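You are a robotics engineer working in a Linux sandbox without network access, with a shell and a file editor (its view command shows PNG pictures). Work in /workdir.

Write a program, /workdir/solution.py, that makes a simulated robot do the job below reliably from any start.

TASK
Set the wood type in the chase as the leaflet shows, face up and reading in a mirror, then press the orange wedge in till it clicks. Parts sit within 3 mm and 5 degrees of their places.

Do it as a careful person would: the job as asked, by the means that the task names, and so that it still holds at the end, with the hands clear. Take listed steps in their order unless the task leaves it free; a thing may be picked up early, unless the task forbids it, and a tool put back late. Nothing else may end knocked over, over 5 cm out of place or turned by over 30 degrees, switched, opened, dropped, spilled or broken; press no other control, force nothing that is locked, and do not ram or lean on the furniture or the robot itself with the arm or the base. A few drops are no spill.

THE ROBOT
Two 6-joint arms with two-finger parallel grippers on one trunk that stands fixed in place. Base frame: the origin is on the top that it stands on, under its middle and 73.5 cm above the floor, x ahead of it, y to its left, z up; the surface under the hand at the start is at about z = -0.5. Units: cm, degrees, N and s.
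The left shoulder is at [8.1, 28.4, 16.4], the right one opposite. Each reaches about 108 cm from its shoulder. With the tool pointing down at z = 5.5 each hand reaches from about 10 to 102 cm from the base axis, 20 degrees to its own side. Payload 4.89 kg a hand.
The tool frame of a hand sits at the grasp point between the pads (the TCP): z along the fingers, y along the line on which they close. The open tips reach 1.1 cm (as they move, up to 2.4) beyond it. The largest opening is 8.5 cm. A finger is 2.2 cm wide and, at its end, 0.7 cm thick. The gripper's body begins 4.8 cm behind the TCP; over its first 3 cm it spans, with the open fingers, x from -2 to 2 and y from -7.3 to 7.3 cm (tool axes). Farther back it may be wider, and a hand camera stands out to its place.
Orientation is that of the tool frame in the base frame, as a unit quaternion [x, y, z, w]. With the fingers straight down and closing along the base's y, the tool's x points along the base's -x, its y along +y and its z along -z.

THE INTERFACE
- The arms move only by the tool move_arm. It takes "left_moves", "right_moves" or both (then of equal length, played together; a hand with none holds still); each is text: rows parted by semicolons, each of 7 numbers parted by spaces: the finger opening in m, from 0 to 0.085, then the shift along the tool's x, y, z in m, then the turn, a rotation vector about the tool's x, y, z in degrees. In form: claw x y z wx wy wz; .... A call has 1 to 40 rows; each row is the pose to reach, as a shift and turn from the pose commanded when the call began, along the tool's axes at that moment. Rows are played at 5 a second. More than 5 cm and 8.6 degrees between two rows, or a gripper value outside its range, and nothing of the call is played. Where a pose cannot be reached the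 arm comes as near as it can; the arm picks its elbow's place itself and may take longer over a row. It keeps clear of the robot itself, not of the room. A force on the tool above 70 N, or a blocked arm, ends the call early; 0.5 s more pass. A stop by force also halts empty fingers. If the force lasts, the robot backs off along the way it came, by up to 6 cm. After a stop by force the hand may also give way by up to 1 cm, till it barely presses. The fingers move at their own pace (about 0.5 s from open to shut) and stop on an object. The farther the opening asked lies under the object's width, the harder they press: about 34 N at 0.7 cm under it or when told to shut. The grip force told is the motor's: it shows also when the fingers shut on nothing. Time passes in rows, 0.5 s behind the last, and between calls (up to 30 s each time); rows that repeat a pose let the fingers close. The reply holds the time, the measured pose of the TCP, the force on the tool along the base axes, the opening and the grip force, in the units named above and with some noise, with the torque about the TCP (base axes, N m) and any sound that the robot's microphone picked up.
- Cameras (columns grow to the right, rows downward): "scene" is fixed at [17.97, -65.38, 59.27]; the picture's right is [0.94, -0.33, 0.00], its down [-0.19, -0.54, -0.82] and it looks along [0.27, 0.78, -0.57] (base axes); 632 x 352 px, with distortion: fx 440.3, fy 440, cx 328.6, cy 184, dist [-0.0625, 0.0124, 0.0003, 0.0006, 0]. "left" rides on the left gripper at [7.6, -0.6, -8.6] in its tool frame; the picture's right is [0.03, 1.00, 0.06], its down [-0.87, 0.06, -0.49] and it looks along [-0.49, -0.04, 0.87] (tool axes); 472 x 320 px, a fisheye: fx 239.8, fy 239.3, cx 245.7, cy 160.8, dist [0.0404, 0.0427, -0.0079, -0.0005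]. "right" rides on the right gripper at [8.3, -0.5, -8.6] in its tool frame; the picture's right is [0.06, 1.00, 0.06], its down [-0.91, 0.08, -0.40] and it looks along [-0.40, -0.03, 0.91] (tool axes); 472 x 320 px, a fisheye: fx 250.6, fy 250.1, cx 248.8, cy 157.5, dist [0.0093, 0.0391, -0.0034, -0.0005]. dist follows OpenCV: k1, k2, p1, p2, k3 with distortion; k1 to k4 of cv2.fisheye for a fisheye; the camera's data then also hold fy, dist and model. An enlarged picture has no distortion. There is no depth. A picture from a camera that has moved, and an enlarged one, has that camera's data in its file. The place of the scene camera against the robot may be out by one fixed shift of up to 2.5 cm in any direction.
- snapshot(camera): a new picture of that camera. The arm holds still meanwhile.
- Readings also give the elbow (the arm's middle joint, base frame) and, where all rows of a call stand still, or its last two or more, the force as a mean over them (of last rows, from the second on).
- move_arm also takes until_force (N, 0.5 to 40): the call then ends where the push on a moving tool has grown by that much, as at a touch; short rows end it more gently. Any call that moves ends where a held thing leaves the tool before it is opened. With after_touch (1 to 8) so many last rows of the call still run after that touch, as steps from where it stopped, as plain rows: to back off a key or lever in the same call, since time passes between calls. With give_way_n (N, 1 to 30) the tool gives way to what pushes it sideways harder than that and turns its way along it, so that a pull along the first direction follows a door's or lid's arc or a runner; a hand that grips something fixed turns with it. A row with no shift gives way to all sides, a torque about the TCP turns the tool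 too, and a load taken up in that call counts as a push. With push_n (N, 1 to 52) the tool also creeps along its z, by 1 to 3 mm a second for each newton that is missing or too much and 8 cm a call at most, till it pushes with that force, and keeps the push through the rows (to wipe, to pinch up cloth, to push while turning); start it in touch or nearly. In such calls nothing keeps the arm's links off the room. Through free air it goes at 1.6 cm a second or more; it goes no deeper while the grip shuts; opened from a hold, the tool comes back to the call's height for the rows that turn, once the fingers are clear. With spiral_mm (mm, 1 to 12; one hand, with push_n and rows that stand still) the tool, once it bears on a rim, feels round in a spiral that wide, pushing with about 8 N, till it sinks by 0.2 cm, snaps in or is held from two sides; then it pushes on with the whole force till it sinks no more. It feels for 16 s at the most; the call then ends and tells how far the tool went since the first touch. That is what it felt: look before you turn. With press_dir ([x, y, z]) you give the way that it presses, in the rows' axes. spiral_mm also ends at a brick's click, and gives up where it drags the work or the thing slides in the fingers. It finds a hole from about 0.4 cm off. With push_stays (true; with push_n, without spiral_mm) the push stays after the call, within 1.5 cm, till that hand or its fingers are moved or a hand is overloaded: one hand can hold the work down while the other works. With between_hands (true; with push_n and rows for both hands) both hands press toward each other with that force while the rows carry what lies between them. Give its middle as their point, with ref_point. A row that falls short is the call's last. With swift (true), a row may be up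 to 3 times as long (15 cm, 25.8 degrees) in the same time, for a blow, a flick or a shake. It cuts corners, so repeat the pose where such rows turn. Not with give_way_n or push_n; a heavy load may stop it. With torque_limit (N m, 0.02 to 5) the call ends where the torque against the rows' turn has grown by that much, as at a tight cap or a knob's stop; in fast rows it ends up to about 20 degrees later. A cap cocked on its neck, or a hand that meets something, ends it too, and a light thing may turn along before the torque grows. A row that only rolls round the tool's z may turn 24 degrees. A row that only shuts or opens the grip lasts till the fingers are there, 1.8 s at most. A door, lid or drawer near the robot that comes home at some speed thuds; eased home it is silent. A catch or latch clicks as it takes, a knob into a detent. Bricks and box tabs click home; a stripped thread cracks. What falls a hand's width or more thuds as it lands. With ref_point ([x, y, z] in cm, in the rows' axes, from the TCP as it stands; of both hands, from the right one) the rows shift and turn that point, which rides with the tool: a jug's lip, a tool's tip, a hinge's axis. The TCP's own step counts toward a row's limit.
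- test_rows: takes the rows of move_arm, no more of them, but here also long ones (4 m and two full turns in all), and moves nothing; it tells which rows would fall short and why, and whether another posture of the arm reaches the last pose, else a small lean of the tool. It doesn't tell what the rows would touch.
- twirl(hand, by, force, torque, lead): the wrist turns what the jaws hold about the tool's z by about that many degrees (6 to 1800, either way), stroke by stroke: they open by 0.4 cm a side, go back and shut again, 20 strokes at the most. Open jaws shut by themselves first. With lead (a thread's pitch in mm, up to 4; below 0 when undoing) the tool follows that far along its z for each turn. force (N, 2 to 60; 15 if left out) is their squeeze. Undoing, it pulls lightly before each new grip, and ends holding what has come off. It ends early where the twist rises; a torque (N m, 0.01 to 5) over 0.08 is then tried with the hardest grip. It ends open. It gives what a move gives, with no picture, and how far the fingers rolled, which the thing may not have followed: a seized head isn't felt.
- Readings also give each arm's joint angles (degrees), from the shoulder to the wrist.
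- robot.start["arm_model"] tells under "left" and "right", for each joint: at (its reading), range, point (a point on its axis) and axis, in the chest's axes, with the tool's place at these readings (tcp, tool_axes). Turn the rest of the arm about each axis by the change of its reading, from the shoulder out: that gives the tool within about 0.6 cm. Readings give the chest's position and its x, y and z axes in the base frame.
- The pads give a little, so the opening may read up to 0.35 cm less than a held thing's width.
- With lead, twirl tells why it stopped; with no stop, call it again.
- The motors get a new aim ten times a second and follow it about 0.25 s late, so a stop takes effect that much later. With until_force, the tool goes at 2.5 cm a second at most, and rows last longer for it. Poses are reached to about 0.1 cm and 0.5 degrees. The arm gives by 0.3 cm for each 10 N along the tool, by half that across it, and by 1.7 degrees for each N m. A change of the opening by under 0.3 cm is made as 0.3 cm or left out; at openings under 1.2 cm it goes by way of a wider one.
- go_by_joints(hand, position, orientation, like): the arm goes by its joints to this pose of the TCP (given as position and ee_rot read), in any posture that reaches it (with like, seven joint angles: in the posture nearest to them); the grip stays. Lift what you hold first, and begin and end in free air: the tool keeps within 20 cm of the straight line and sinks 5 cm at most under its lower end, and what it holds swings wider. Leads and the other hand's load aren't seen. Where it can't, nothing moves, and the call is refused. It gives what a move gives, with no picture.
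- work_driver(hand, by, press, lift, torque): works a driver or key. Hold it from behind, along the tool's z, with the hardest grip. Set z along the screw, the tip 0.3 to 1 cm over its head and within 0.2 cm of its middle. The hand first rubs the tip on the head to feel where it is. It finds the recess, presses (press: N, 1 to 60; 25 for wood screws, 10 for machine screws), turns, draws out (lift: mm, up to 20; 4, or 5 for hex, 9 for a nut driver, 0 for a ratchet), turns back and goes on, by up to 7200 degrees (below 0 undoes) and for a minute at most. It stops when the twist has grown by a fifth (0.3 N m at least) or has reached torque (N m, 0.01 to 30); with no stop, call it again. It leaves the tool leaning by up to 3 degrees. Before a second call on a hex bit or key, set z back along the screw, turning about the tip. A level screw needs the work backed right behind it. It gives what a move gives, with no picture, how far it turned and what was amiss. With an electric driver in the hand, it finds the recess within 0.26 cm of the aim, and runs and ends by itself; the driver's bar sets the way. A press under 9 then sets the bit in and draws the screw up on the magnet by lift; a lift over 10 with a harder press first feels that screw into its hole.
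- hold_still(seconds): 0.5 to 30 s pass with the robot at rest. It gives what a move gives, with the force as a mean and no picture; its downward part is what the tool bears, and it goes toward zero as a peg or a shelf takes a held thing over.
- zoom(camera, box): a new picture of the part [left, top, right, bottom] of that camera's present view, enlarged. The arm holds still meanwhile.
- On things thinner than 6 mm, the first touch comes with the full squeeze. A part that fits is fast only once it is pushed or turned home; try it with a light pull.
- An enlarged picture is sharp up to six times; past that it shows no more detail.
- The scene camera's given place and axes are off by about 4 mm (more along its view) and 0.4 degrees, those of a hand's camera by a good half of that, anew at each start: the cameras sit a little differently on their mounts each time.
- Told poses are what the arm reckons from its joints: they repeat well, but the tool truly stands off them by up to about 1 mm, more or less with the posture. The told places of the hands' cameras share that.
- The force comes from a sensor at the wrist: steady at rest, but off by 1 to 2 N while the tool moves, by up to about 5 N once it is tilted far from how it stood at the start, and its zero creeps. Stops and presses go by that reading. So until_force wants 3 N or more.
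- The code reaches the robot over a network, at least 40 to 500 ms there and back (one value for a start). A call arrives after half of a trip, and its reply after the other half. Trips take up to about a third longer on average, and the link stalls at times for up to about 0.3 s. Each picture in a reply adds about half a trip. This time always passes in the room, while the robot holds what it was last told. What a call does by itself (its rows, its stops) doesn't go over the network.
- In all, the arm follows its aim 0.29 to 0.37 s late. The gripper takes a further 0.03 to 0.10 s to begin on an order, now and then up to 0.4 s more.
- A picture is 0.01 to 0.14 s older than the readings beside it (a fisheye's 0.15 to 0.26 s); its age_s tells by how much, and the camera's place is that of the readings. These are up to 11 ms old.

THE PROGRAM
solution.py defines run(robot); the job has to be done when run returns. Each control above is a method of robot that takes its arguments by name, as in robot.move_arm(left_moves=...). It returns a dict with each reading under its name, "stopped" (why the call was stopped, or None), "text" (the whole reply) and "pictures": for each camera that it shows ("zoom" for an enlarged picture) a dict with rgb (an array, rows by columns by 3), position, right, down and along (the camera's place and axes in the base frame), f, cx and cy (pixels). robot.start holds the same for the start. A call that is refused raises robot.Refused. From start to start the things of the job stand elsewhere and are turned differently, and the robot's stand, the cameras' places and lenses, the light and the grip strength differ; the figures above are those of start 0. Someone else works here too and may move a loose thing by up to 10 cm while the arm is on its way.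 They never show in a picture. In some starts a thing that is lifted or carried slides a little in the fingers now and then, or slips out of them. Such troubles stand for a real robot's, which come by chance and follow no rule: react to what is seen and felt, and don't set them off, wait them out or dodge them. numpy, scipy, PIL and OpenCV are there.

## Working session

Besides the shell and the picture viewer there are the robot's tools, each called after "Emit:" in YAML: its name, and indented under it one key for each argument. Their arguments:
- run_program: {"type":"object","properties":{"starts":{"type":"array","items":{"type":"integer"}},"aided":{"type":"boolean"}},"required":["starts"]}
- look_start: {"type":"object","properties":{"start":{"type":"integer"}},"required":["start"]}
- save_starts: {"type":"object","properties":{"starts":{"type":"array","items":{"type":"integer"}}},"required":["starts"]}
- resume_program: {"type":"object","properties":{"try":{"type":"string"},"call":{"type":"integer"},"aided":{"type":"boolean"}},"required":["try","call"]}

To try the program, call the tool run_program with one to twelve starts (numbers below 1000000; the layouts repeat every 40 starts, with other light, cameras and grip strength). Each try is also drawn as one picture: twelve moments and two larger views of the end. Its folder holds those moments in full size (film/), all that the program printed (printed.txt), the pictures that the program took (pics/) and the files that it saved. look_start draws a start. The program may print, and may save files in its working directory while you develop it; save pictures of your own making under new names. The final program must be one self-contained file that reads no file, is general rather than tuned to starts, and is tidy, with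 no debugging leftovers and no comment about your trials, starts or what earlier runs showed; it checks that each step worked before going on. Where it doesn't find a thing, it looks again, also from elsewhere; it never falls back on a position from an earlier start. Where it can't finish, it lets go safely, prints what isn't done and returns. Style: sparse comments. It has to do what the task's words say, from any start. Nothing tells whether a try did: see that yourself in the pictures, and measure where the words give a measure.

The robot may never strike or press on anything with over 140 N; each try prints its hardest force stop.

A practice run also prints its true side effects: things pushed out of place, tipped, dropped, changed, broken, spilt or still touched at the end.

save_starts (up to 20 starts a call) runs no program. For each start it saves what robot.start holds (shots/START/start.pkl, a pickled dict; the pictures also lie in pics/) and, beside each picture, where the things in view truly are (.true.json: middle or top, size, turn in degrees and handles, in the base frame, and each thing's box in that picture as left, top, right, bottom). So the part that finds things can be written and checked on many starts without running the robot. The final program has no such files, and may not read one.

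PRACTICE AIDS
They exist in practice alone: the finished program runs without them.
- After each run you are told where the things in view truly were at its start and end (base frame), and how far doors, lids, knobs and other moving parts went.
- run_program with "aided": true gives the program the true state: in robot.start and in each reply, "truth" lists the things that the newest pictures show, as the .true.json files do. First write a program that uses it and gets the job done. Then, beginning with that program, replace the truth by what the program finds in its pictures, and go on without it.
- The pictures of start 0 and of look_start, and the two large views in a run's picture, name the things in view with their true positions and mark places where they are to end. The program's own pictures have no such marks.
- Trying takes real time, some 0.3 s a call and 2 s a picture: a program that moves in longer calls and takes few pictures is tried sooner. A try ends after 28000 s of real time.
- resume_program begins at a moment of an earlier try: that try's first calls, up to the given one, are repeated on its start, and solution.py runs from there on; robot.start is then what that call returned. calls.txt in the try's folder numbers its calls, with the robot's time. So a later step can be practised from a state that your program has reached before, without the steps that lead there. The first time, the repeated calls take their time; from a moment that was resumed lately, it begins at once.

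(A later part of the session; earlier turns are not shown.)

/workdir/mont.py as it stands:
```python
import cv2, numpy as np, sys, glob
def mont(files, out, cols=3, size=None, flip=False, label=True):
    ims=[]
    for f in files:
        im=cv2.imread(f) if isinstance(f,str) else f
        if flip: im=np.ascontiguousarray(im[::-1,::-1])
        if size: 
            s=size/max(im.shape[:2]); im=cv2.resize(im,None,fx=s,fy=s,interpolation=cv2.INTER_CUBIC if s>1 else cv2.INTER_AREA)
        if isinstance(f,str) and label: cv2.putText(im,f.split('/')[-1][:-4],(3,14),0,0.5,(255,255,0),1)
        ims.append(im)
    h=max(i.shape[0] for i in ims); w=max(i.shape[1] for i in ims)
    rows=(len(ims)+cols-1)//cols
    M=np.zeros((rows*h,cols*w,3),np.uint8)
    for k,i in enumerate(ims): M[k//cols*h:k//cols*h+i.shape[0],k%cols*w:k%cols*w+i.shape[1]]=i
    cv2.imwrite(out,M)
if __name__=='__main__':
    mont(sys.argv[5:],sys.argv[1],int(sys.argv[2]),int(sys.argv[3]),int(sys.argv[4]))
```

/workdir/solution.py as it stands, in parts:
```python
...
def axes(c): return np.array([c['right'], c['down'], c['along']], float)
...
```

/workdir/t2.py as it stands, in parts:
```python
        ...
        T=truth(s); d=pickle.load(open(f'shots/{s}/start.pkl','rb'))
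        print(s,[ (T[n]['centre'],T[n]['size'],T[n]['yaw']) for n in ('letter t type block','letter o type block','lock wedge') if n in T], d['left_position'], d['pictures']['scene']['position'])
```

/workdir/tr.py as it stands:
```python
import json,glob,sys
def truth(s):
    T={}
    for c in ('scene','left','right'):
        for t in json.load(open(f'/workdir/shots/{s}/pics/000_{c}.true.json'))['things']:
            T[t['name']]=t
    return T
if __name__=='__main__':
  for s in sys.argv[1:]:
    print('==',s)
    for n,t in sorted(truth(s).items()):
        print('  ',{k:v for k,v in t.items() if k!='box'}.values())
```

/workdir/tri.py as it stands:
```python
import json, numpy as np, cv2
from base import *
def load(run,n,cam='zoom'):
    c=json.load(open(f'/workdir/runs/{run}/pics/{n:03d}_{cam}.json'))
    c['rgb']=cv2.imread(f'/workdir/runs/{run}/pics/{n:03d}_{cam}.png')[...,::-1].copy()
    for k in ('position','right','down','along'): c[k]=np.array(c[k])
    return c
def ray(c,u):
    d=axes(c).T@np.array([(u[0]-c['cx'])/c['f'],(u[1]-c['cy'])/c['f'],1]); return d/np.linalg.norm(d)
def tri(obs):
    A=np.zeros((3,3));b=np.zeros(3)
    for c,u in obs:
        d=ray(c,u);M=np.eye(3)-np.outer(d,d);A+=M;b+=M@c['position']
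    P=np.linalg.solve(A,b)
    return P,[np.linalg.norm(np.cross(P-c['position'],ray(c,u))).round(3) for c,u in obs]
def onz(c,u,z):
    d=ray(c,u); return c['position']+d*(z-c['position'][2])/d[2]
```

```bash
cd /workdir; head -25 runs/007_start0/printed.txt | cut -c1-260; python3 mont.py v/a.png 3 472 1 runs/007_start0/pics/0[1-9]*.png runs/007_start0/pics/00[1-9]*.png; ls runs/007_start0/pics/*.png
```

```text
{'stopped': None, 'text': 'every row is in reach', 'every row is in reach': '', 'pictures': {}}
[14, 0, 3] 0 every row is in reach
[14, 0, 3] 179 every row is in reach
[11, 0, 3] 0 every row is in reach
[11, 0, 3] 179 every row is in reach
[8, 0, 3] 0 right hand would fall short: row 1, 2 (row 1: the arm would meet the robot's body; short by 0.7 cm and 0.0 degrees; no clear posture reaches the last pose from here; it does with the tool turned by [0.0, 15.0, 0.0] degrees about the base axes)
[8, 0, 3] 179 every row is in reach
[5, 0, 3] 0 right hand would fall short: row 1, 2 (row 1: the arm would meet the robot's body; short by 3.9 cm and 0.0 degrees; no clear posture reaches the last pose from here; it does with the tool turned by [-21.0, 21.0, 0.0] degrees about the base axes)
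[5, 0, 3] 179 right hand would fall short: row 2 (row 2: the arm would meet the robot's body; short by 8.2 cm and 0.0 degrees; no clear posture reaches the last pose from here; it does with the tool turned by [0.0, 15.0, 0.0] degrees about the base axes)
[0, -10, 3] 0 right hand would fall short: row 2 (row 2: the arm would meet the robot's body; short by 3.1 cm and 0.0 degrees; no clear posture reaches the last pose from here)
[0, -10, 3] 179 right hand would fall short: row 2 (row 2: the arm would meet the robot's body; short by 3.1 cm and 0.0 degrees; no clear posture reaches the last pose from here)
[0, -14, 3] 0 every row is in reach
[0, -14, 3] 179 every row is in reach
[16, -32, 3] 0 right hand would fall short: row 1, 2 (row 1: the arm would meet the robot's body; short by 6.0 cm and 0.0 degrees; no clear posture reaches the last pose from here)
[16, -32, 3] 179 right hand would fall short: row 1, 2 (row 1: the arm would meet the robot's body; short by 4.3 cm and 27.0 degrees; no clear posture reaches the last pose from here; it does with the tool turned by [-30.0, 1.0, 0.0] degrees about the base axe
[18, -42, 3] 0 right hand would fall short: row 1, 2 (row 1: the arm would meet the robot's body; short by 8.8 cm and 0.0 degrees; no clear posture reaches the last pose from here)
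[18, -42, 3] 179 right hand would fall short: row 1, 2 (row 1: the arm would meet the robot's body; short by 7.9 cm and 41.0 degrees; no clear posture reaches the last pose from here; it does with the tool turned by [1.0, 30.0, 0.0] degrees about the base axes
[22, -42, 3] 0 right hand would fall short: row 1, 2 (row 1: the arm would meet the robot's body; short by 4.8 cm and 0.0 degrees; no clear posture reaches the last pose from here; it does with the tool turned by [-21.0, 21.0, 0.0] degrees about the base axes)
[22, -42, 3] 179 right hand would fall short: row 1, 2 (row 1: joint 6 at its end (1 is at the shoulder); short by 6.1 cm and 33.0 degrees; no clear posture reaches the last pose from here; it does with the tool turned by [-30.0, 1.0, 0.0] degrees about the ba
[26, -42, 3] 0 right hand would fall short: row 2 (row 2: the arm would meet the robot's body; short by 4.1 cm and 0.0 degrees; no clear posture reaches the last pose from here; it does with the tool turned by [-15.0, 0.0, 0.0] degrees about the base axes)
[26, -42, 3] 179 right hand would fall short: row 1, 2 (row 1: joint 6 at its end (1 is at the shoulder); short by 5.2 cm and 30.0 degrees; no clear posture reaches the last pose from here; it does with the tool turned by [-15.0, 0.0, 0.0] degrees about the ba
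[25, 10, 3] 0 every row is in reach
[25, 10, 3] 179 every row is in reach
[16.3, 39.2, 3] 0 right hand would fall short: row 1, 2 (row 1: the arm would meet the other arm; short by 17.3 cm and 0.0 degrees; no clear posture reaches the last pose from here)
[16.3, 39.2, 3] 179 right hand would fall short: row 1, 2 (row 1: the arm would meet the other arm; short by 13.2 cm and 40.0 degrees; no clear posture reaches the last pose from here)
runs/007_start0/pics/000_left.png
runs/007_start0/pics/000_right.png
runs/007_start0/pics/000_scene.png
runs/007_start0/pics/035_right.png
runs/007_start0/pics/036_zoom.png
runs/007_start0/pics/039_zoom.png
runs/007_start0/pics/041_zoom.png
runs/007_start0/pics/044_zoom.png
runs/007_start0/pics/046_zoom.png
runs/007_start0/pics/048_zoom.png
runs/007_start0/pics/052_right.png
runs/007_start0/pics/055_right.png[ WARN:0@0.056] global loadsave.cpp:275 findDecoder imread_('runs/007_start0/pics/00[1-9]*.png'): can't open/read file: check file path/integrity
Traceback (most recent call last):
  File "/workdir/mont.py", line 17, in <module>
    mont(sys.argv[5:],sys.argv[1],int(sys.argv[2]),int(sys.argv[3]),int(sys.argv[4]))
    ~~~~^^^^^^^^^^^^^^^^^^^^^^^^^^^^^^^^^^^^^^^^^^^^^^^^^^^^^^^^^^^^^^^^^^^^^^^^^^^^^
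  File "/workdir/mont.py", line 6, in mont
    if flip: im=np.ascontiguousarray(im[::-1,::-1])
                                     ~~^^^^^^^^^^^
TypeError: 'NoneType' object is not subscriptable
```

View /workdir/v/a.png

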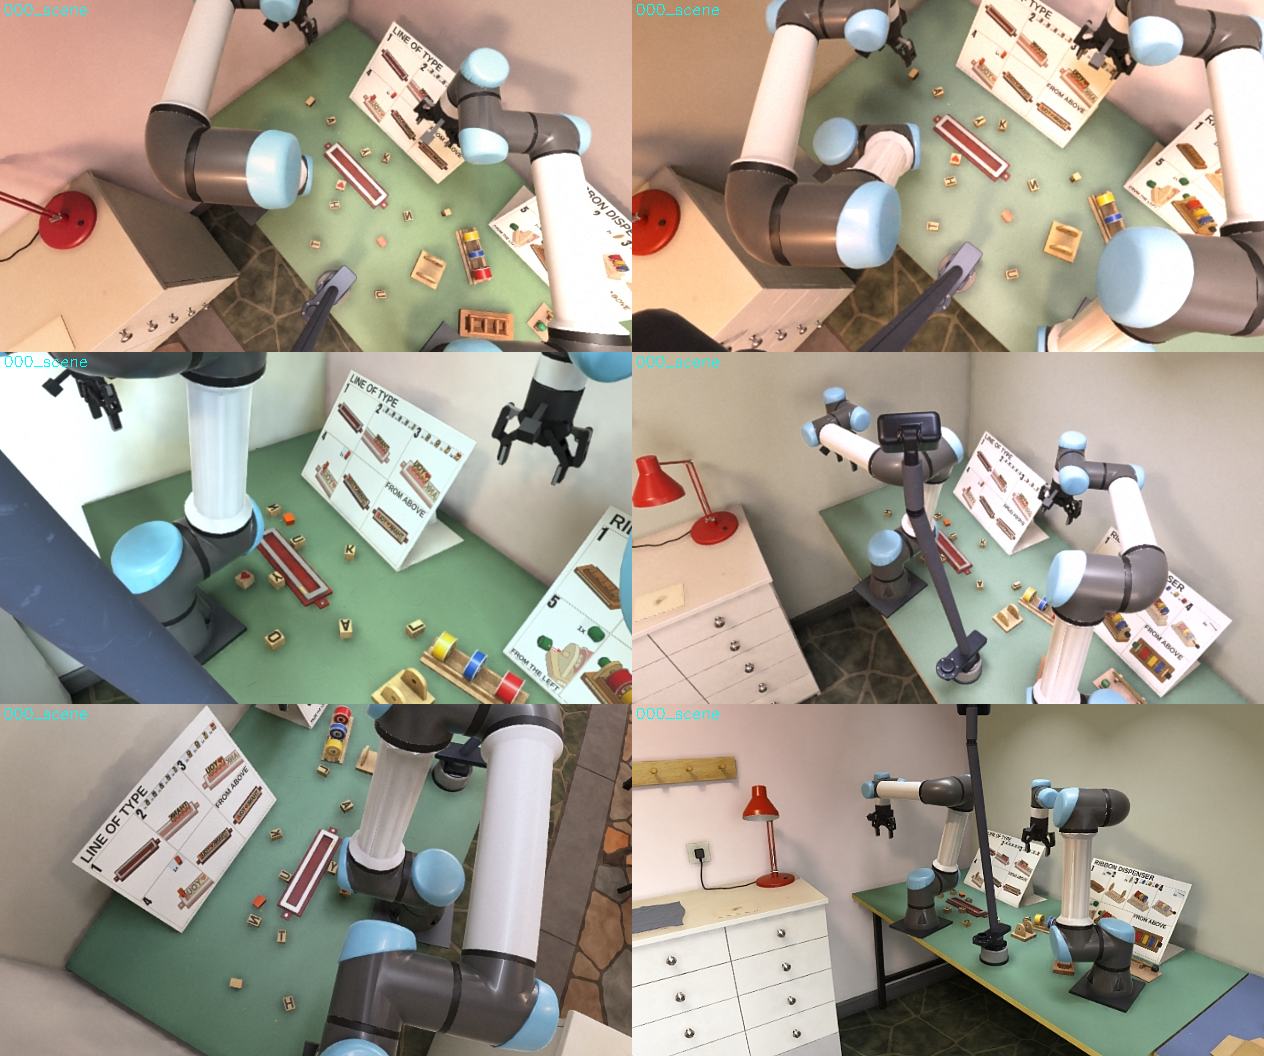

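```bash
cd /workdir; python3 mont.py v/a.png 3 440 1 runs/007_start0/pics/0[1-9]*.png
```

```text
(no output)
```

View /workdir/v/a.png

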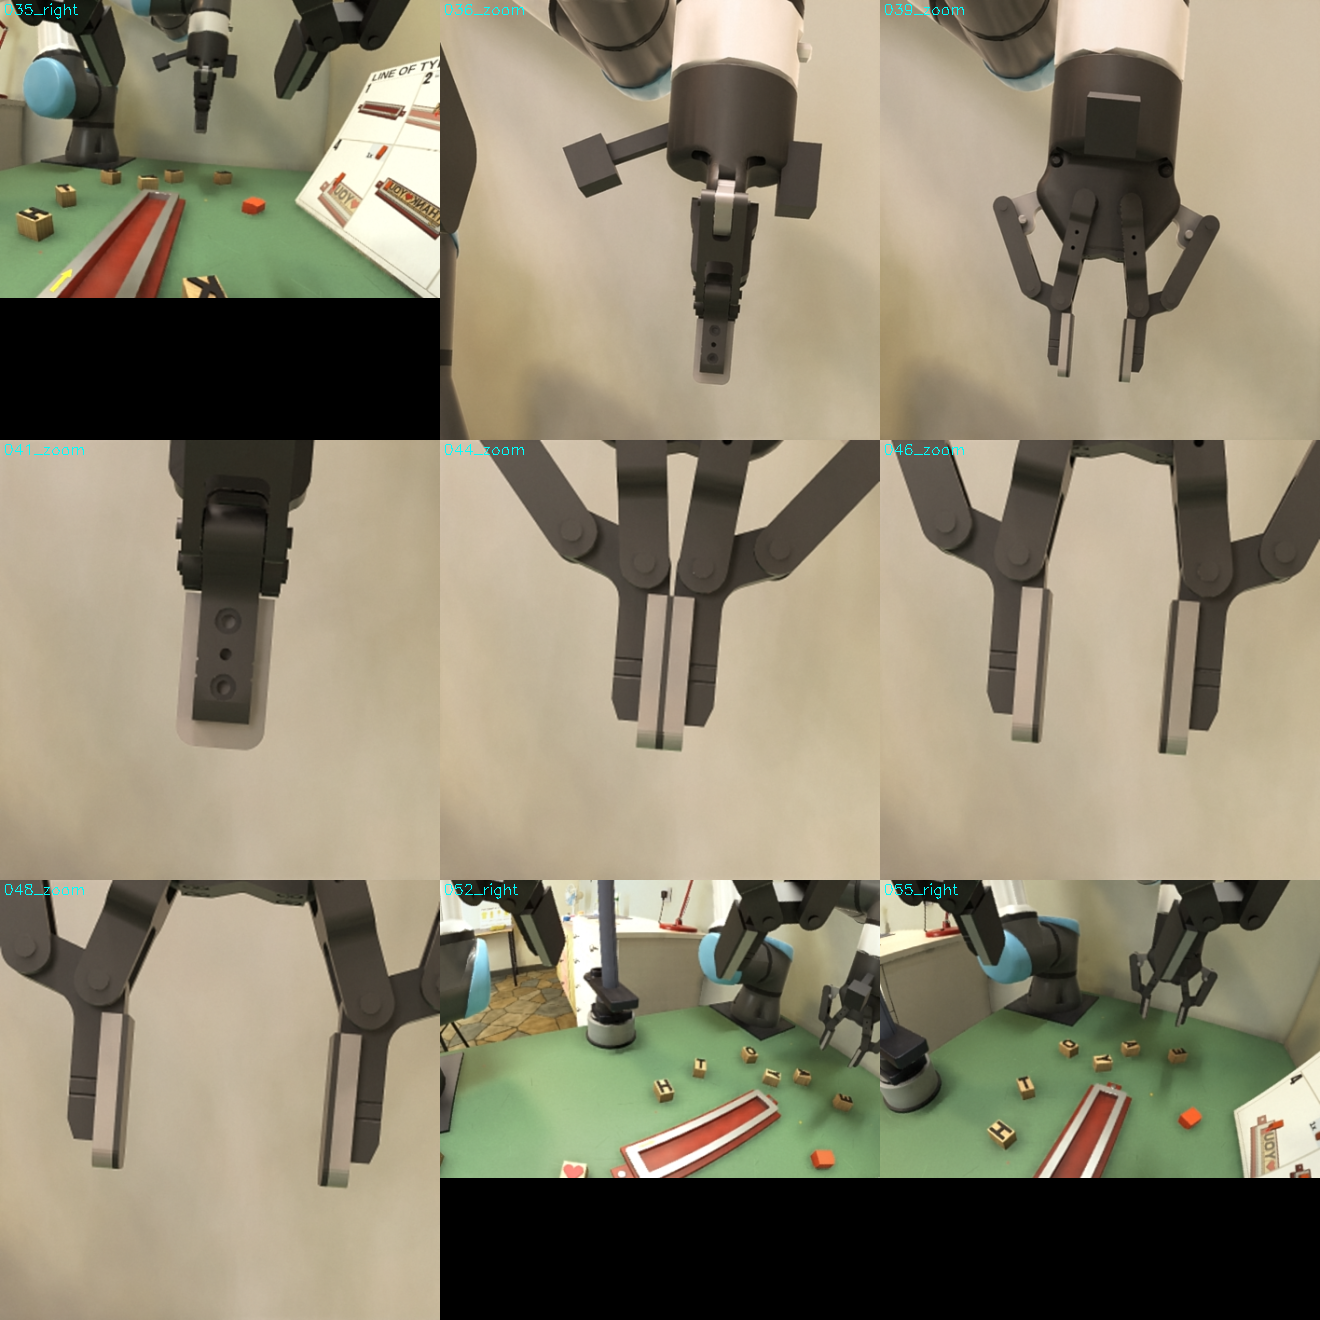

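```bash
cd /workdir; cat > t1.py <<'E'
from tri import *
np.set_printoptions(precision=2,suppress=True)
r='007_start0'
def U(x,y,S): return (471-((x%S+.5)*472/S-.5),471-((y%S+.5)*472/S-.5))
def ony(n,x,y,Y=25):
    c=load(r,n); d=ray(c,U(x,y,440)); return c['position']+d*(Y-c['position'][1])/d[1]-np.array([35,25,12])
for nm,a in dict(cam1=(36,563,148,24),cam2=(36,581,190,24),cam3=(36,616,177,24),cam4=(36,601,133,24),box1=(36,822,144,23.5),box2=(36,815,211,23.5),body=(36,667,140),body2=(36,798,100),tip=(36,712,384,23),
   kn=(39,993,205),kn2=(39,1220,222),bxa=(39,1085,152,19.2),bxb=(39,1136,158,19.2),
   t0=(41,220,749,24.3),t0l=(41,177,720,24.3),t0r=(41,266,725,24.3),t0top=(41,230,594,24.3),
   a=(44,660,749,24.1),a2=(44,636,742,23.9),a3=(44,683,746,23.9),a4=(44,612,700,24.3),a5=(44,690,726,24.3),b=(46,1038,743,24.1),b2=(46,1160,753,24.1),c=(48,123,1168,24.1),c2=(48,320,1187,24.1)).items():
    print(nm,ony(*a))
E
python3 t1.py
```

```text
cam1 [-9.44 -1.   10.84]
cam2 [-8.25 -1.    8.56]
cam3 [-6.25 -1.    9.48]
cam4 [-7.28 -1.   11.88]
box1 [ 5.63 -1.5  12.27]
box2 [ 5.58 -1.5   8.46]
body [-3.52 -0.   12.15]
body2 [ 4.13 -0.   15.16]
tip [ 0.35 -2.   -2.15]
kn [-6.49 -0.    7.65]
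kn2 [ 7.12 -0.    7.86]
bxa [-1.02 -5.8   9.49]
bxb [ 1.6  -5.8   9.43]
t0 [ 0.31 -0.7  -2.16]
t0l [-0.81 -0.7  -1.53]
t0r [ 1.4  -0.7  -1.47]
t0top [ 0.25 -0.7   1.66]
a [ 0.31 -0.9  -2.15]
a2 [-0.29 -1.1  -2.02]
a3 [ 0.87 -1.1  -2.02]
a4 [-0.98 -0.7  -1.05]
a5 [ 1.   -0.7  -1.53]
b [-1.23 -0.9  -2.13]
b2 [ 1.8  -0.9  -2.13]
c [-2.12 -0.9  -1.83]
c2 [ 2.77 -0.9  -1.9 ]
```

```bash
cd /workdir; cat > t3.py <<'E'
from tr import *
import numpy as np
for s in range(40):
    T=truth(s)
    B={n.replace(' type block','').replace('letter ',''):t for n,t in T.items() if ('type block' in n and n[7:9] not in('e ','l ')) or 'wedge' in n}
    o=[]
    for n,t in B.items():
        p=np.array(t['centre'][:2]); dl=np.linalg.norm(p-[6,42]); dr=np.linalg.norm(p-[6,-42]); d0=np.linalg.norm(p)
        if (dl<25 and dr>70) or d0<13.5 or dl<16 or (dr<25): o.append(f"{n}{t['centre'][:2]} z{t['foot_top_z'][0]} dl{dl:.0f} dr{dr:.0f} d0 {d0:.0f}")
    print(s,'; '.join(o))
E
python3 t3.py
```

```text
0 
1 t[24.8, 30.3] z-0.9 dl22 dr75 d0 39; u[21.6, 40.4] z-0.9 dl16 dr84 d0 46
2 
3 
4 o[16.3, 39.2] z-0.8 dl11 dr82 d0 42
5 n[12.2, 4.5] z-0.9 dl38 dr47 d0 13
6 heart[24.0, 42.2] z-0.9 dl18 dr86 d0 49; y[28.4, 36.9] z-0.9 dl23 dr82 d0 47
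7 
8 h[23.2, 28.3] z-0.9 dl22 dr72 d0 37; n[20.3, -24.8] z-0.9 dl68 dr22 d0 32
9 n[12.2, -28.0] z-0.1 dl70 dr15 d0 31
10 
11 t[14.9, 30.3] z-0.5 dl15 dr73 d0 34; o[8.4, -0.5] z-0.5 dl43 dr42 d0 8
12 o[15.2, 48.7] z-0.6 dl11 dr91 d0 51; lock wedge[25.3, 39.8] z-0.6 dl19 dr84 d0 47
13 h[7.2, 58.7] z-0.3 dl17 dr101 d0 59; heart[21.5, 31.1] z-0.3 dl19 dr75 d0 38; o[23.7, 51.6] z-0.3 dl20 dr95 d0 57
14 n[21.6, 31.8] z0.0 dl19 dr75 d0 38; o[12.7, 0.2] z0.0 dl42 dr43 d0 13
15 u[24.2, 41.2] z-1.0 dl18 dr85 d0 48
16 t[17.4, 33.8] z-0.9 dl14 dr77 d0 38; n[17.2, -19.9] z-0.9 dl63 dr25 d0 26
17 a[8.4, -21.6] z-0.5 dl64 dr21 d0 23
18 t[14.1, 27.8] z-0.1 dl16 dr70 d0 31; n[18.9, 55.7] z-0.1 dl19 dr99 d0 59
19 h[28.4, 31.5] z-0.5 dl25 dr77 d0 42
20 o[21.8, 26.9] z-0.7 dl22 dr71 d0 35
21 a[8.5, 7.4] z-0.2 dl35 dr49 d0 11; k[17.6, 30.1] z-0.2 dl17 dr73 d0 35; y[24.9, 37.6] z-0.2 dl19 dr82 d0 45
22 n[27.3, 35.0] z-0.2 dl22 dr80 d0 44
23 
24 lock wedge[17.1, -25.0] z-0.9 dl68 dr20 d0 30
25 t[13.2, -19.0] z-0.9 dl61 dr24 d0 23; a[13.1, 2.7] z-0.9 dl40 dr45 d0 13; heart[13.9, 29.2] z-0.9 dl15 dr72 d0 32; o[11.5, -4.9] z-0.9 dl47 dr38 d0 13
26 
27 h[15.9, -19.8] z-0.9 dl63 dr24 d0 25; a[18.9, 32.4] z-0.9 dl16 dr76 d0 38; u[27.6, 35.8] z-0.9 dl22 dr81 d0 45
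28 
29 a[16.2, 31.2] z0.0 dl15 dr74 d0 35
30 
31 h[21.3, 43.8] z-0.9 dl15 dr87 d0 49
32 h[18.0, 39.9] z-0.6 dl12 dr83 d0 44; n[13.1, -2.2] z-0.6 dl45 dr40 d0 13
33 
34 n[19.6, 36.3] z-0.4 dl15 dr79 d0 41; lock wedge[12.4, 0.2] z-0.4 dl42 dr43 d0 12
35 o[20.9, 30.2] z-0.2 dl19 dr74 d0 37
36 n[24.0, 32.6] z-0.3 dl20 dr77 d0 40; o[28.5, 39.8] z-0.3 dl23 dr85 d0 49
37 
38 a[17.1, 36.2] z-0.9 dl13 dr79 d0 40; o[22.4, 41.5] z-0.9 dl16 dr85 d0 47
39 
```

```bash
cd /workdir; cat > t3.py <<'E'
from tr import *
import numpy as np
for s in range(40):
    T=truth(s)
    B={n.replace(' type block','').replace('letter ',''):t for n,t in T.items() if ('type block' in n and n[7:9] not in('e ','l ')) or 'wedge' in n}
    o=[]
    for m,u in T.items():
        if 'type block' in m or 'wedge' in m: continue
        a=np.radians(u['yaw']); R=np.array([[np.cos(a),np.sin(a)],[-np.sin(a),np.cos(a)]])
        sz=np.array(u['size'][:2])/2
        best=min((np.linalg.norm(np.maximum(np.abs(R@(np.array(t['centre'][:2])-u['centre'][:2]))-sz,0)),n) for n,t in B.items())
        if best[0]<11: o.append(f"{m}:{best[1]} {best[0]:.1f}")
    print(s,'; '.join(o),end=' | ')
E
python3 t3.py
```

```text
0 type leaflet:u 8.3 | 1 type leaflet:k 5.3 | 2 type leaflet:k 6.9 | 3 type leaflet:h 6.0 | 4 type leaflet:k 7.0 | 5 type leaflet:a 5.3 | 6  | 7 type leaflet:o 4.7 | 8 type leaflet:a 8.1 | 9 type leaflet:u 8.1 | 10 type leaflet:heart 7.5; spool rest:o 10.2 | 11 type leaflet:y 4.3 | 12 yellow ribbon spool:t 10.5; spool rest:t 10.9 | 13 type leaflet:k 7.9 | 14  | 15 type leaflet:y 8.4 | 16 type leaflet:y 6.9 | 17 type leaflet:u 9.5 | 18  | 19 type leaflet:y 4.6 | 20 type leaflet:k 7.6 | 21 type leaflet:u 5.1 | 22 type leaflet:o 5.1 | 23 type leaflet:o 4.1 | 24 type leaflet:y 3.7 | 25 type leaflet:lock wedge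 6.4 | 26 type leaflet:lock wedge 7.5 | 27 type leaflet:k 9.0 | 28 type leaflet:n 3.8 | 29 type leaflet:h 6.9 | 30 type leaflet:lock wedge 9.1 | 31  | 32 type leaflet:u 6.9 | 33 type leaflet:y 5.5 | 34 type leaflet:k 2.9 | 35 type leaflet:heart 4.3 | 36 dispenser cheek:h 10.5 | 37 type leaflet:a 6.6; dispenser cheek:h 10.5; slotted rack:h 9.5 | 38 yellow ribbon spool:k 4.9; blue ribbon spool:k 11.0; spool rest:k 4.8 | 39  | 
```

```bash
cd /workdir; mkdir -p src; cat > src/a_geom.py <<'E'
"""Set THANK(heart)YOU in the chase, mirrored and face up, then lock the line with the wedge.

Lengths are in cm, angles in degrees, forces in N.
"""
import itertools

import cv2
import numpy as np
from scipy import ndimage
from scipy.optimize import least_squares
from scipy.spatial.transform import Rotation

UP = np.array([0.0, 0.0, 1.0])
DOWN = np.diag([-1.0, 1.0, -1.0])


class Trouble(Exception):
    """A step that cannot be finished."""


# ---------------------------------------------------------------- geometry

def turn(axis, angle):
    return Rotation.from_euler(axis, angle, degrees=True).as_matrix()


def rotvec(vector):
    return Rotation.from_rotvec(vector, degrees=True).as_matrix()


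def wrap(angle):
    return (angle + 180.0) % 360.0 - 180.0


def bearing(v):
    return np.degrees(np.arctan2(v[1], v[0]))


def norm(v):
    return np.linalg.norm(v, axis=-1)


def at_height(p, z):
    return np.array([p[0], p[1], z], float)


class View:
    """A picture with its camera's place and lens."""

    def __init__(self, data):
        self.rgb = data['rgb']
        self.position = np.array(data['position'], float)
        self.axes = np.array([data['right'], data['down'], data['along']], float)
        self.focal = np.array([data['f'], data.get('fy', data['f'])])
        self.centre = np.array([data['cx'], data['cy']])
        self.model, self.dist = data.get('model'), data.get('dist')
        self.size = np.array(self.rgb.shape[1::-1])

    def project(self, points):
        q = (np.asarray(points, float) - self.position) @ self.axes.T
        xy = q[..., :2] / np.maximum(q[..., 2:], 1e-3)
        r = norm(xy)[..., None] + 1e-9
        if self.model == 'fisheye':
            t = np.minimum(np.arctan(r), 1.4)
            xy = xy / r * t * np.polyval([*self.dist[::-1], 1.0], t * t)
        elif self.model:
            k1, k2, _, _, k3 = self.dist
            xy = xy * np.polyval([k3, k2, k1, 1.0], np.minimum(r, 1.2) ** 2)
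        return xy * self.focal + self.centre

    def shows(self, points, margin=2):
        uv = self.project(points)
        return np.all((uv >= margin) & (uv <= self.size - 1 - margin), axis=-1)

    def sample(self, image, points, outside=0.0):
        uv = np.clip(self.project(points), -99, 9999).astype(np.float32)
        return cv2.remap(image, uv[..., 0], uv[..., 1], cv2.INTER_LINEAR,
                         borderMode=cv2.BORDER_CONSTANT, borderValue=(outside,) * 3)
E
cat > gath.py <<'E'

import pickle
class Arm:
    OFF, HAND = 13.3, 24.2
    def __init__(self, robot, side):
        self.robot, self.side = robot, side
        self.base = np.array(robot.start['arm_model'][side]['point'][0][:2])
        self.note(robot.start)
    def note(self, reply):
        self.reply = reply
        self.p = np.array(reply[self.side + '_position'], float)
        self.R = Rotation.from_quat(reply[self.side + '_ee_rot']).as_matrix()
        self.w = reply[self.side + '_width']
    def wrist(self, p, R):
        w = (p - self.HAND * R[:, 2])[:2] - self.base
        h = bearing(w) + np.degrees(np.arcsin(min(1, self.OFF / norm(w))))
        return Rotation.from_matrix(turn('z', -h) @ R @ DOWN).as_euler('YXZ', degrees=True)
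    def orient(self, p, ang):
        Rr = turn('YXZ', ang) @ DOWN
        v = p[:2] - self.base
        h = bearing(v) + np.degrees(np.arcsin(np.clip((self.OFF - self.HAND * Rr[1, 2]) / norm(v), -1, 1)))
        return turn('z', h) @ Rr
    def path(self, p, R):
        p = np.array(p, float)
        a0, a1 = self.wrist(self.p, self.R), self.wrist(p, R)
        for n in range(1, 80):
            ps = [self.p + (p - self.p) * k / n for k in range(n + 1)]
            Rs = [self.orient(q, a0 + (a1 - a0) * k / n) for k, q in enumerate(ps)]
            if norm(ps[1] - ps[0]) < 4.8 and max(np.degrees(Rotation.from_matrix(a.T @ b).magnitude()) for a, b in zip(Rs, Rs[1:])) < 8.3:
                return list(zip(ps, Rs))[1:]
    def rows(self, poses, w):
        return ';'.join(' '.join('%.5f' % v for v in [w / 100, *(self.R.T @ (p - self.p) / 100), *Rotation.from_matrix(self.R.T @ R).as_rotvec(degrees=True)]) for p, R in poses)
    def go(self, p, R, w=None, hold=1, **kw):
        poses = self.path(p, R); poses += poses[-1:] * hold
        w = min(8.5, self.w if w is None else w)
        while poses:
            self.note(self.robot.move_arm(**{self.side + '_moves': self.rows(poses[:40], w)}, **kw)); poses = poses[40:]
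        if self.reply['stopped'] or norm(self.p - p) > 0.3: print('SHORT', self.side, p, self.p, self.reply['stopped'])
        return self.reply
E
cat src/a_geom.py gath.py > solution.py; cat >> solution.py <<'E'

def run(robot):
    R, L = Arm(robot, 'right'), Arm(robot, 'left')
    D = []
    def snap(a):
        o = robot.snapshot(camera=a.side); D.append((a.side, o))
    for a in (R, L): a.go(at_height(a.p, 37), DOWN)
    R.go([32,-22,37], DOWN)
    far = L.p[1] > 70
    if far: 
        L.go([36,72,37], DOWN); snap(L)
        L.go([36,72,37], turn('y',25)@DOWN); snap(L)
    L.go([36,30,37], DOWN); snap(L)
    L.go([36,30,37], turn('y',25)@DOWN); snap(L)
    L.go([34,30,37], turn('z',70)@DOWN); snap(L)
    snap(R)
    R.go([36,-10,37], turn('y',25)@DOWN); snap(R)
    R.go([34,-5,37], DOWN); snap(R)
    D.append(('scene', robot.snapshot(camera='scene')))
    pickle.dump((robot.start, D), open('survey.pkl','wb'))
E
```

```text
(no output)
```

Emit:
run_program:
  starts: [34,12]

```text
start 34: the program ran to its end; ended at 17 s after 15 calls; force stops 0; side effects: none; picture: runs/008_start34/film.png
truly, at the start (base frame, cm): letter t type block middle [39.0, -7.7, 0.7], turned 71.0 degrees; letter h type block middle [18.2, 9.9, 0.7], turned -59.0 degrees; letter a type block middle [20.2, -12.8, 0.7], turned 166.0 degrees; letter n type block middle [19.6, 36.3, 0.7], turned 171.0 degrees; letter k type block middle [47.7, 4.0, 0.7], turned -5.0 degrees; heart type block middle [39.5, 24.2, 0.7], turned -103.0 degrees; letter y type block middle [30.6, -16.6, 0.7], turned 149.0 degrees; letter o type block middle [17.3, -5.0, 0.7], turned -100.0 degrees; letter u type block middle [36.1, -3.6, 0.7], turned 43.0 degrees; lock wedge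 middle [12.4, 0.2, 0.4], turned 15.0 degrees; type leaflet middle [60.5, 6.1, 13.4], turned -88.0 degrees; dispenser leaflet middle [60.8, -59.8, 13.4], turned -88.0 degrees; letter e type block middle [37.6, 30.5, 0.8], turned -66.0 degrees; blue ribbon spool middle [42.0, -36.0, 3.2], turned -116.0 degrees; yellow ribbon spool middle [44.4, -31.0, 3.4], turned -116.0 degrees; red ribbon spool middle [39.5, -41.3, 2.9], turned -116.0 degrees
truly, at the end (base frame, cm): letter t type block middle [39.0, -7.7, 0.7], turned 71.0 degrees; letter h type block middle [18.2, 9.9, 0.7], turned -59.0 degrees; letter a type block middle [20.2, -12.8, 0.7], turned 166.0 degrees; letter n type block middle [19.6, 36.3, 0.7], turned 171.0 degrees; letter k type block middle [47.7, 4.0, 0.7], turned -5.0 degrees; heart type block middle [39.5, 24.2, 0.7], turned -103.0 degrees; letter y type block middle [30.6, -16.6, 0.7], turned 149.0 degrees; letter o type block middle [17.3, -5.0, 0.7], turned -100.0 degrees; letter u type block middle [36.1, -3.6, 0.7], turned 43.0 degrees; lock wedge middle [12.4, 0.2, 0.4], turned 15.0 degrees; letter e type block middle [37.6, 30.5, 0.8], turned -66.0 degrees; type leaflet middle [60.5, 6.1, 13.4], turned -88.0 degrees; letter l type block middle [34.0, -26.5, 0.5], turned -109.0 degrees; yellow ribbon spool middle [44.4, -31.0, 3.4], turned -116.0 degrees

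start 12: the program ran to its end; ended at 23 s after 19 calls; force stops 0; side effects: none; picture: runs/008_start12/film.png
truly, at the start (base frame, cm): letter t type block middle [44.6, 23.7, 0.5], turned 75.0 degrees; letter h type block middle [45.8, 63.1, 0.5], turned -44.0 degrees; letter a type block middle [21.6, 64.3, 0.5], turned -26.0 degrees; letter n type block middle [45.5, 57.8, 0.5], turned -103.0 degrees; letter k type block middle [31.7, 79.4, 0.5], turned 52.0 degrees; heart type block middle [50.1, 71.8, 0.5], turned -163.0 degrees; letter y type block middle [35.4, 40.4, 0.5], turned 12.0 degrees; letter o type block middle [15.2, 48.7, 0.5], turned -103.0 degrees; letter u type block middle [52.5, 62.0, 0.5], turned -1.0 degrees; lock wedge middle [25.3, 39.8, 0.2], turned -42.0 degrees; blue ribbon spool middle [39.7, 5.1, 3.1], turned 88.0 degrees; yellow ribbon spool middle [39.9, 10.6, 3.0], turned 88.0 degrees; red ribbon spool middle [39.5, -0.7, 3.1], turned 88.0 degrees; spool rest middle [39.7, 4.7, 0.3], turned -92.0 degrees; dispenser cheek middle [27.4, 17.6, 3.1], turned -13.0 degrees; dispenser leaflet middle [52.4, -14.9, 11.8], turned -108.0 degrees
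truly, at the end (base frame, cm): letter t type block middle [44.6, 23.7, 0.5], turned 75.0 degrees; letter h type block middle [45.8, 63.1, 0.5], turned -44.0 degrees; letter a type block middle [21.6, 64.3, 0.5], turned -26.0 degrees; letter n type block middle [45.5, 57.8, 0.5], turned -103.0 degrees; letter k type block middle [31.7, 79.4, 0.5], turned 52.0 degrees; heart type block middle [50.1, 71.8, 0.5], turned -163.0 degrees; letter y type block middle [35.4, 40.4, 0.5], turned 12.0 degrees; letter o type block middle [15.2, 48.7, 0.5], turned -103.0 degrees; letter u type block middle [52.5, 62.0, 0.5], turned -1.0 degrees; lock wedge middle [25.3, 39.8, 0.2], turned -42.0 degrees; red ribbon spool middle [39.5, -0.7, 3.1], turned 88.0 degrees; blue ribbon spool middle [39.7, 5.1, 3.1], turned 88.0 degrees; dispenser leaflet middle [52.4, -14.9, 11.8], turned -108.0 degrees; letter l type block middle [35.7, 25.7, 0.5], turned -117.0 degrees; dispenser cheek middle [27.4, 17.6, 3.1], turned -13.0 degrees; dispenser cheek middle [22.4, 18.7, 3.1], turned -13.0 degrees
```

```bash
cd /workdir; cat runs/008*/printed.txt; python3 mont.py v/a.png 3 472 1 $(ls runs/008_start34/pics/*.png | grep -v -e 000_ -e scene) $(ls runs/008_start12/pics/*.png | grep -v -e 000_ -e scene| head -6)
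```

```text
(no output)
```

View /workdir/v/a.png

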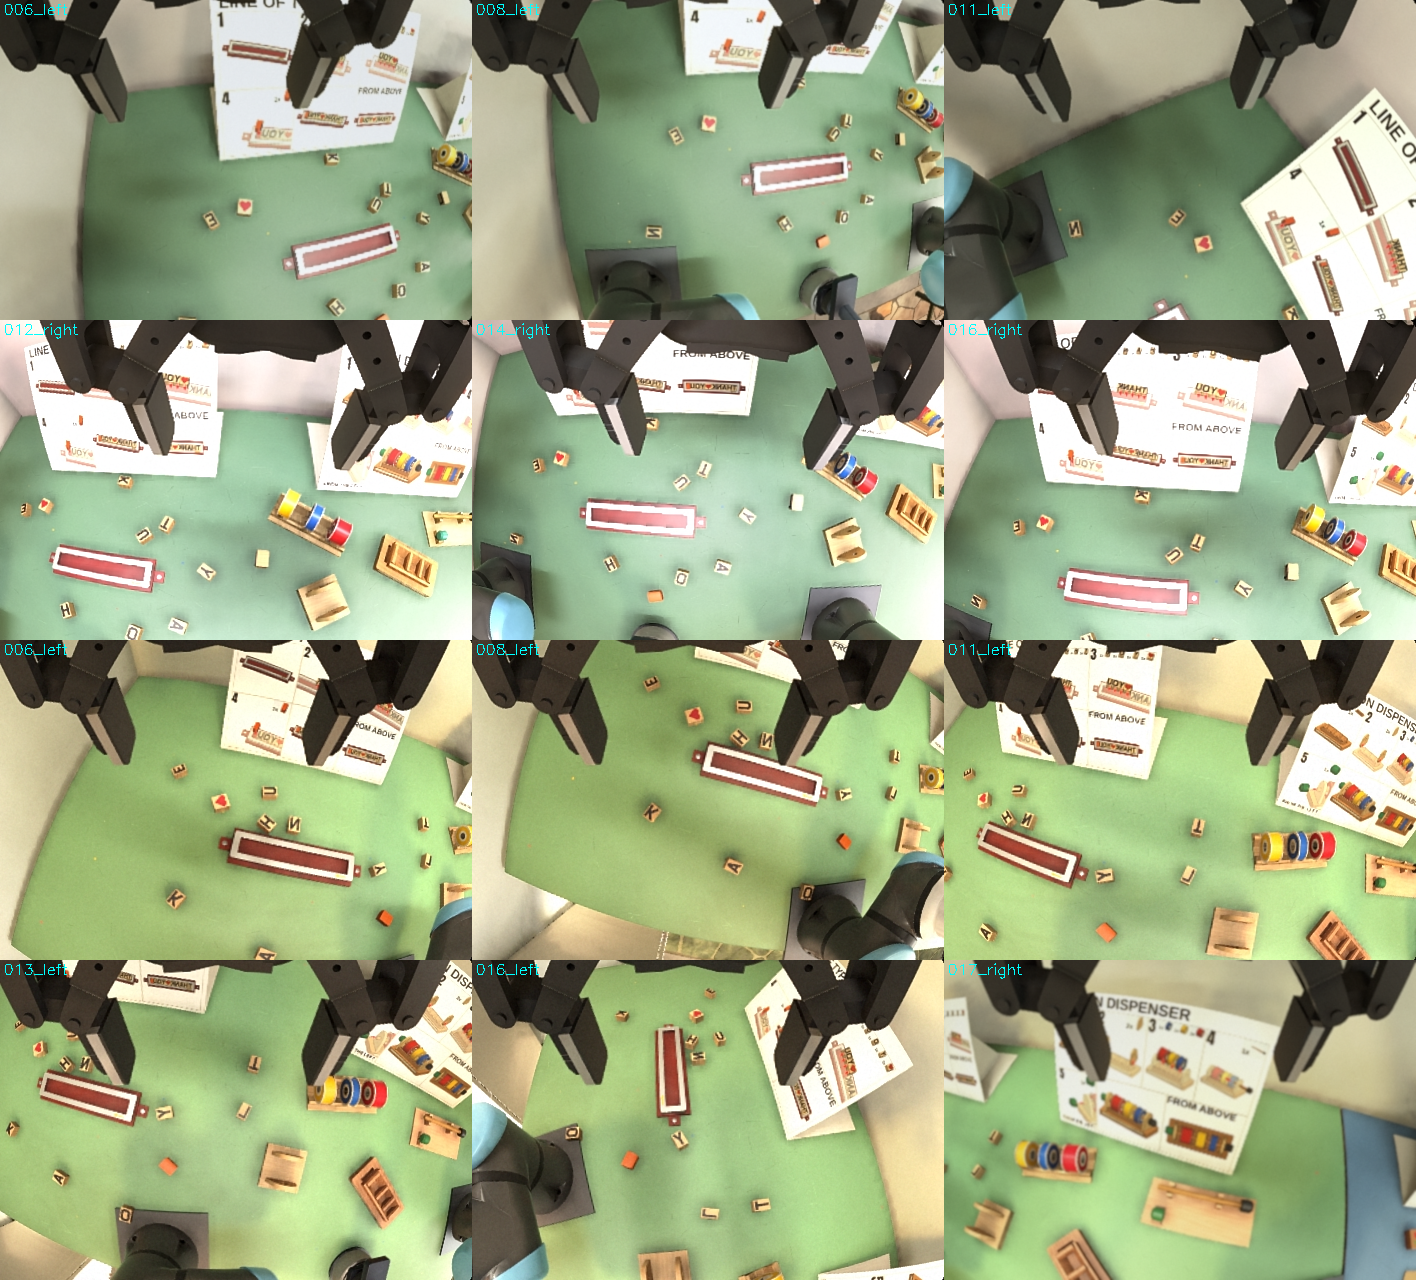

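```bash
cd /workdir; cat >> gath.py <<'E'

def mount(robot, side):
    c = View(robot.start['pictures'][side])
    R = Rotation.from_quat(robot.start[side + '_ee_rot']).as_matrix()
    return R.T @ (c.position - np.array(robot.start[side + '_position'])), c.axes @ R
def zoom_at(robot, arm, P, rad):
    t, A = mount(robot, arm.side)
    c = View(robot.start['pictures'][arm.side]); c.position = arm.p + arm.R @ t; c.axes = A @ arm.R.T
    u = c.project(P)
    h = c.focal[0] * rad / np.linalg.norm(np.array(P) - c.position)
    return robot.zoom(camera=arm.side, box=[int(u[0] - h), int(u[1] - h), int(u[0] + h), int(u[1] + h)])
def say(a, tag=''):
    r = a.reply; s = a.side
    print(tag, 't', r['time_s'], r[s+'_position'], 'F', r[s+'_ft_force'], r.get(s+'_mean force'), 'T', r[s+'_torque'], 'w', r[s+'_width'], r[s+'_gripper_force'], r['stopped'], {k:v for k,v in r.items() if not k.startswith(('left','right','chest','text','pict','time','stopped','truth'))})
E
cat src/a_geom.py gath.py > solution.py; cat >> solution.py <<'E'

B = dict(t=(18,9.9,50),h=(20,1,-100),a=(30.5,28.2,-50),n=(34.4,-16.6,19),k=(36.4,-5.6,14),heart=(28.3,-15.8,62),y=(26.9,21.3,-56),o=(19.5,22.8,-113),u=(45.3,-16.1,36),l=(41.3,-27.3,-107),e=(40.3,30.1,-54))
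def run(robot):
    R, L = Arm(robot, 'right'), Arm(robot, 'left')
    for a in (R, L): a.go(at_height(a.p, 37), DOWN)
    # deep park
    h=-90
    Rp = turn('z',h)@DOWN
    p = np.array([6,42,0])+turn('z',h)@np.array([36,-13.3,55])
    L.go([36,25,45],DOWN)
    L.go([15,12,55],turn('z',-50)@DOWN)
    L.go(p,Rp); print(L.reply['text'])
    R.go([32,-10,37], DOWN)
    D={}
    for n,(x,y,yaw) in B.items():
        R.go([x+7.5,y+0.6,10],turn('y',10)@DOWN,hold=2)
        D[n]=zoom_at(robot,R,[x,y,2],2.3)['pictures']['zoom']
    pickle.dump(D,open('glyph.pkl','wb'))
    robot.snapshot(camera='scene')
    # pick T
    x,y,yaw=B['t']
    G=turn('z',yaw)@DOWN
    R.go([x,y,9],G,w=4.6,hold=2); say(R,'pre')
    zoom_at(robot,R,[x,y,1.5],4)
    R.go([x,y,3.05],G,hold=1); say(R,'down')
    R.go(R.p,G,w=0,hold=0); say(R,'close')
    R.go([x,y,7],G,w=0,hold=2); say(R,'up')
    zoom_at(robot,R,R.p+[0,0,-2],3.5)
    robot.snapshot(camera='right')
    ang=bearing([0.513,22])
    H=turn('z',ang-180)@DOWN
    al=np.array([0.513,22,0])/22.006; ac=np.array([al[1],-al[0],0])
    c=np.array([29.95,-7.94,0])+al*2.0
    R.go(c+UP*7,H,w=0,hold=2); say(R,'over')
    R.go(c+UP*5.4,H,w=0,hold=2); say(R,'hover')
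    zoom_at(robot,R,R.p+[0,0,-2.5],3.5)
    R.go(c+UP*3.6,H,w=0,hold=0,until_force=4); say(R,'ins')
    R.note(robot.hold_still(seconds=0.6)); say(R,'hold')
    print(R.reply['text'])
    zoom_at(robot,R,R.p+[0,0,-2.5],3.5)
E
```

```text
(no output)
```

Emit:
run_program:
  starts: [0]

```text
start 0: the program ran to its end; ended at 59 s after 42 calls; force stops 0; side effects: ty t is still touched; picture: runs/009_start0/film.png
truly, at the start (base frame, cm): letter t type block middle [18.0, 9.9, 0.7], turned 50.0 degrees; letter h type block middle [20.0, 1.0, 0.7], turned -100.0 degrees; letter a type block middle [30.5, 28.2, 0.7], turned -50.0 degrees; letter n type block middle [34.4, -16.6, 0.7], turned 19.0 degrees; letter k type block middle [36.4, -5.6, 0.7], turned 14.0 degrees; heart type block middle [28.3, -15.8, 0.7], turned 62.0 degrees; letter y type block middle [26.9, 21.3, 0.7], turned -56.0 degrees; letter o type block middle [19.5, 22.8, 0.7], turned -113.0 degrees; letter u type block middle [45.3, -16.1, 0.7], turned 36.0 degrees; lock wedge middle [43.6, 14.4, 0.3], turned -39.0 degrees; type leaflet middle [61.7, 0.0, 11.8], turned -87.0 degrees; letter l type block middle [41.3, -27.3, 0.6], turned -107.0 degrees; letter e type block middle [40.3, 30.1, 0.7], turned -54.0 degrees; yellow ribbon spool middle [35.2, -33.7, 3.5], turned 119.0 degrees; blue ribbon spool middle [37.8, -38.3, 3.3], turned -61.0 degrees; spool rest middle [38.0, -38.6, 0.5], turned -61.0 degrees
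truly, at the end (base frame, cm): letter t type block middle [30.0, -5.9, 2.5], turned -91.0 degrees; letter h type block middle [20.0, 1.0, 0.7], turned -100.0 degrees; letter a type block middle [30.5, 28.2, 0.7], turned -50.0 degrees; letter n type block middle [34.4, -16.6, 0.7], turned 19.0 degrees; letter k type block middle [36.4, -5.6, 0.7], turned 14.0 degrees; heart type block middle [28.3, -15.8, 0.7], turned 62.0 degrees; letter y type block middle [26.9, 21.3, 0.7], turned -56.0 degrees; letter o type block middle [19.5, 22.8, 0.7], turned -113.0 degrees; letter u type block middle [45.3, -16.1, 0.7], turned 36.0 degrees; lock wedge middle [43.6, 14.4, 0.3], turned -39.0 degrees; letter l type block middle [41.3, -27.3, 0.6], turned -107.0 degrees; yellow ribbon spool middle [35.2, -33.7, 3.5], turned 119.0 degrees; type leaflet middle [61.7, 0.0, 11.8], turned -87.0 degrees; blue ribbon spool middle [37.8, -38.3, 3.3], turned -61.0 degrees; spool rest middle [38.0, -38.6, 0.5], turned -61.0 degrees; letter e type block middle [40.3, 30.1, 0.7], turned -54.0 degrees
of base, trunk or arm so far': '62 N', 'stops so far': 2}
up t 48.5 [17.99, 9.84, 6.99] F [-0.3, 1.4, -0.2] [-0.4, 0.66, 0.0] T [-0.21, -0.04, -0.01] w 3.0 33.5 None {'the left forearm leant on something, up to 10 N': '', 'hardest press of base, trunk or arm so far': '62 N', 'stops so far': 2}
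over t 53.9 [29.91, -5.91, 6.96] F [-0.8, 0.3, -0.3] [-0.56, 0.47, -0.12] T [-0.06, -0.09, 0.0] w 3.0 33.6 None {'the left forearm leant on something, up to 13 N': '', 'hardest press of base, trunk or arm so far': '62 N', 'stops so far': 2}
hover t 55.3 [30.04, -5.96, 5.4] F [-0.5, 0.5, -1.0] [-0.3, 0.63, -0.58] T [-0.08, -0.07, 0.0] w 3.0 33.6 None {'the left forearm leant on something, up to 12 N': '', 'hardest press of base, trunk or arm so far': '62 N', 'stops so far': 2}
SHORT right [29.99662365 -5.94054531  3.6       ] [30.06 -5.93  4.92] stopped in row 1 (right hand): the force on the tool changed by as much as was asked; the commanded pose now lies on the row's line, as far along as the tool got
ins t 56.9 [30.06, -5.93, 4.92] F [0.0, 0.7, 1.1] None T [-0.05, -0.06, 0.02] w 3.0 33.7 stopped in row 1 (right hand): the force on the tool changed by as much as was asked; the commanded pose now lies on the row's line, as far along as the tool got {'the left forearm leant on something, up to 12 N': '', 'hardest press of base, trunk or arm so far': '62 N', 'stops so far': 2}
hold t 58.2 [30.06, -5.93, 4.92] F [-0.1, 0.2, 0.2] [-0.19, 0.51, 0.67] T [-0.03, -0.04, 0.0] w 3.0 33.6 None {'the left forearm leant on something, up to 10 N': '', 'hardest press of base, trunk or arm so far': '62 N', 'stops so far': 2}
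time_s: 58.2
left_position: [18.5, 14.03, 53.55]
left_ee_rot: [0.347, 0.938, 0.003, 0.003]
left_ft_force: [0.1, 0.7, -0.2]
left_mean force: [0.3, 0.51, -0.15]
left_torque: [-0.11, 0.01, -0.01]
left_width: 8.5
left_gripper_force: 0.1
left_joint angles: [40.3, -20.9, 0.0, 77.4, 56.7, 90.4, -0.3]
left_elbow: [-5.99, 51.3, 56.11]
right_position: [30.06, -5.93, 4.92]
right_ee_rot: [0.714, 0.7, -0.001, 0.001]
right_ft_force: [-0.1, 0.2, 0.2]
right_mean force: [-0.19, 0.51, 0.67]
right_torque: [-0.03, -0.04, 0.0]
right_width: 3.0
right_gripper_force: 33.6
right_joint angles: [38.4, 7.3, 0.0, 131.3, 138.5, 90.2, 129.6]
right_elbow: [9.8, -38.09, 58.61]
the left forearm leant on something, up to 10 N
chest position: [-0.0, 0.01, 16.38]
chest axes: [[1.0, 0.0, 0.0], [0.0, 1.0, 0.0001], [0.0, -0.0001, 1.0]]
hardest press of base, trunk or arm so far: 62 N
stops so far: 2
```

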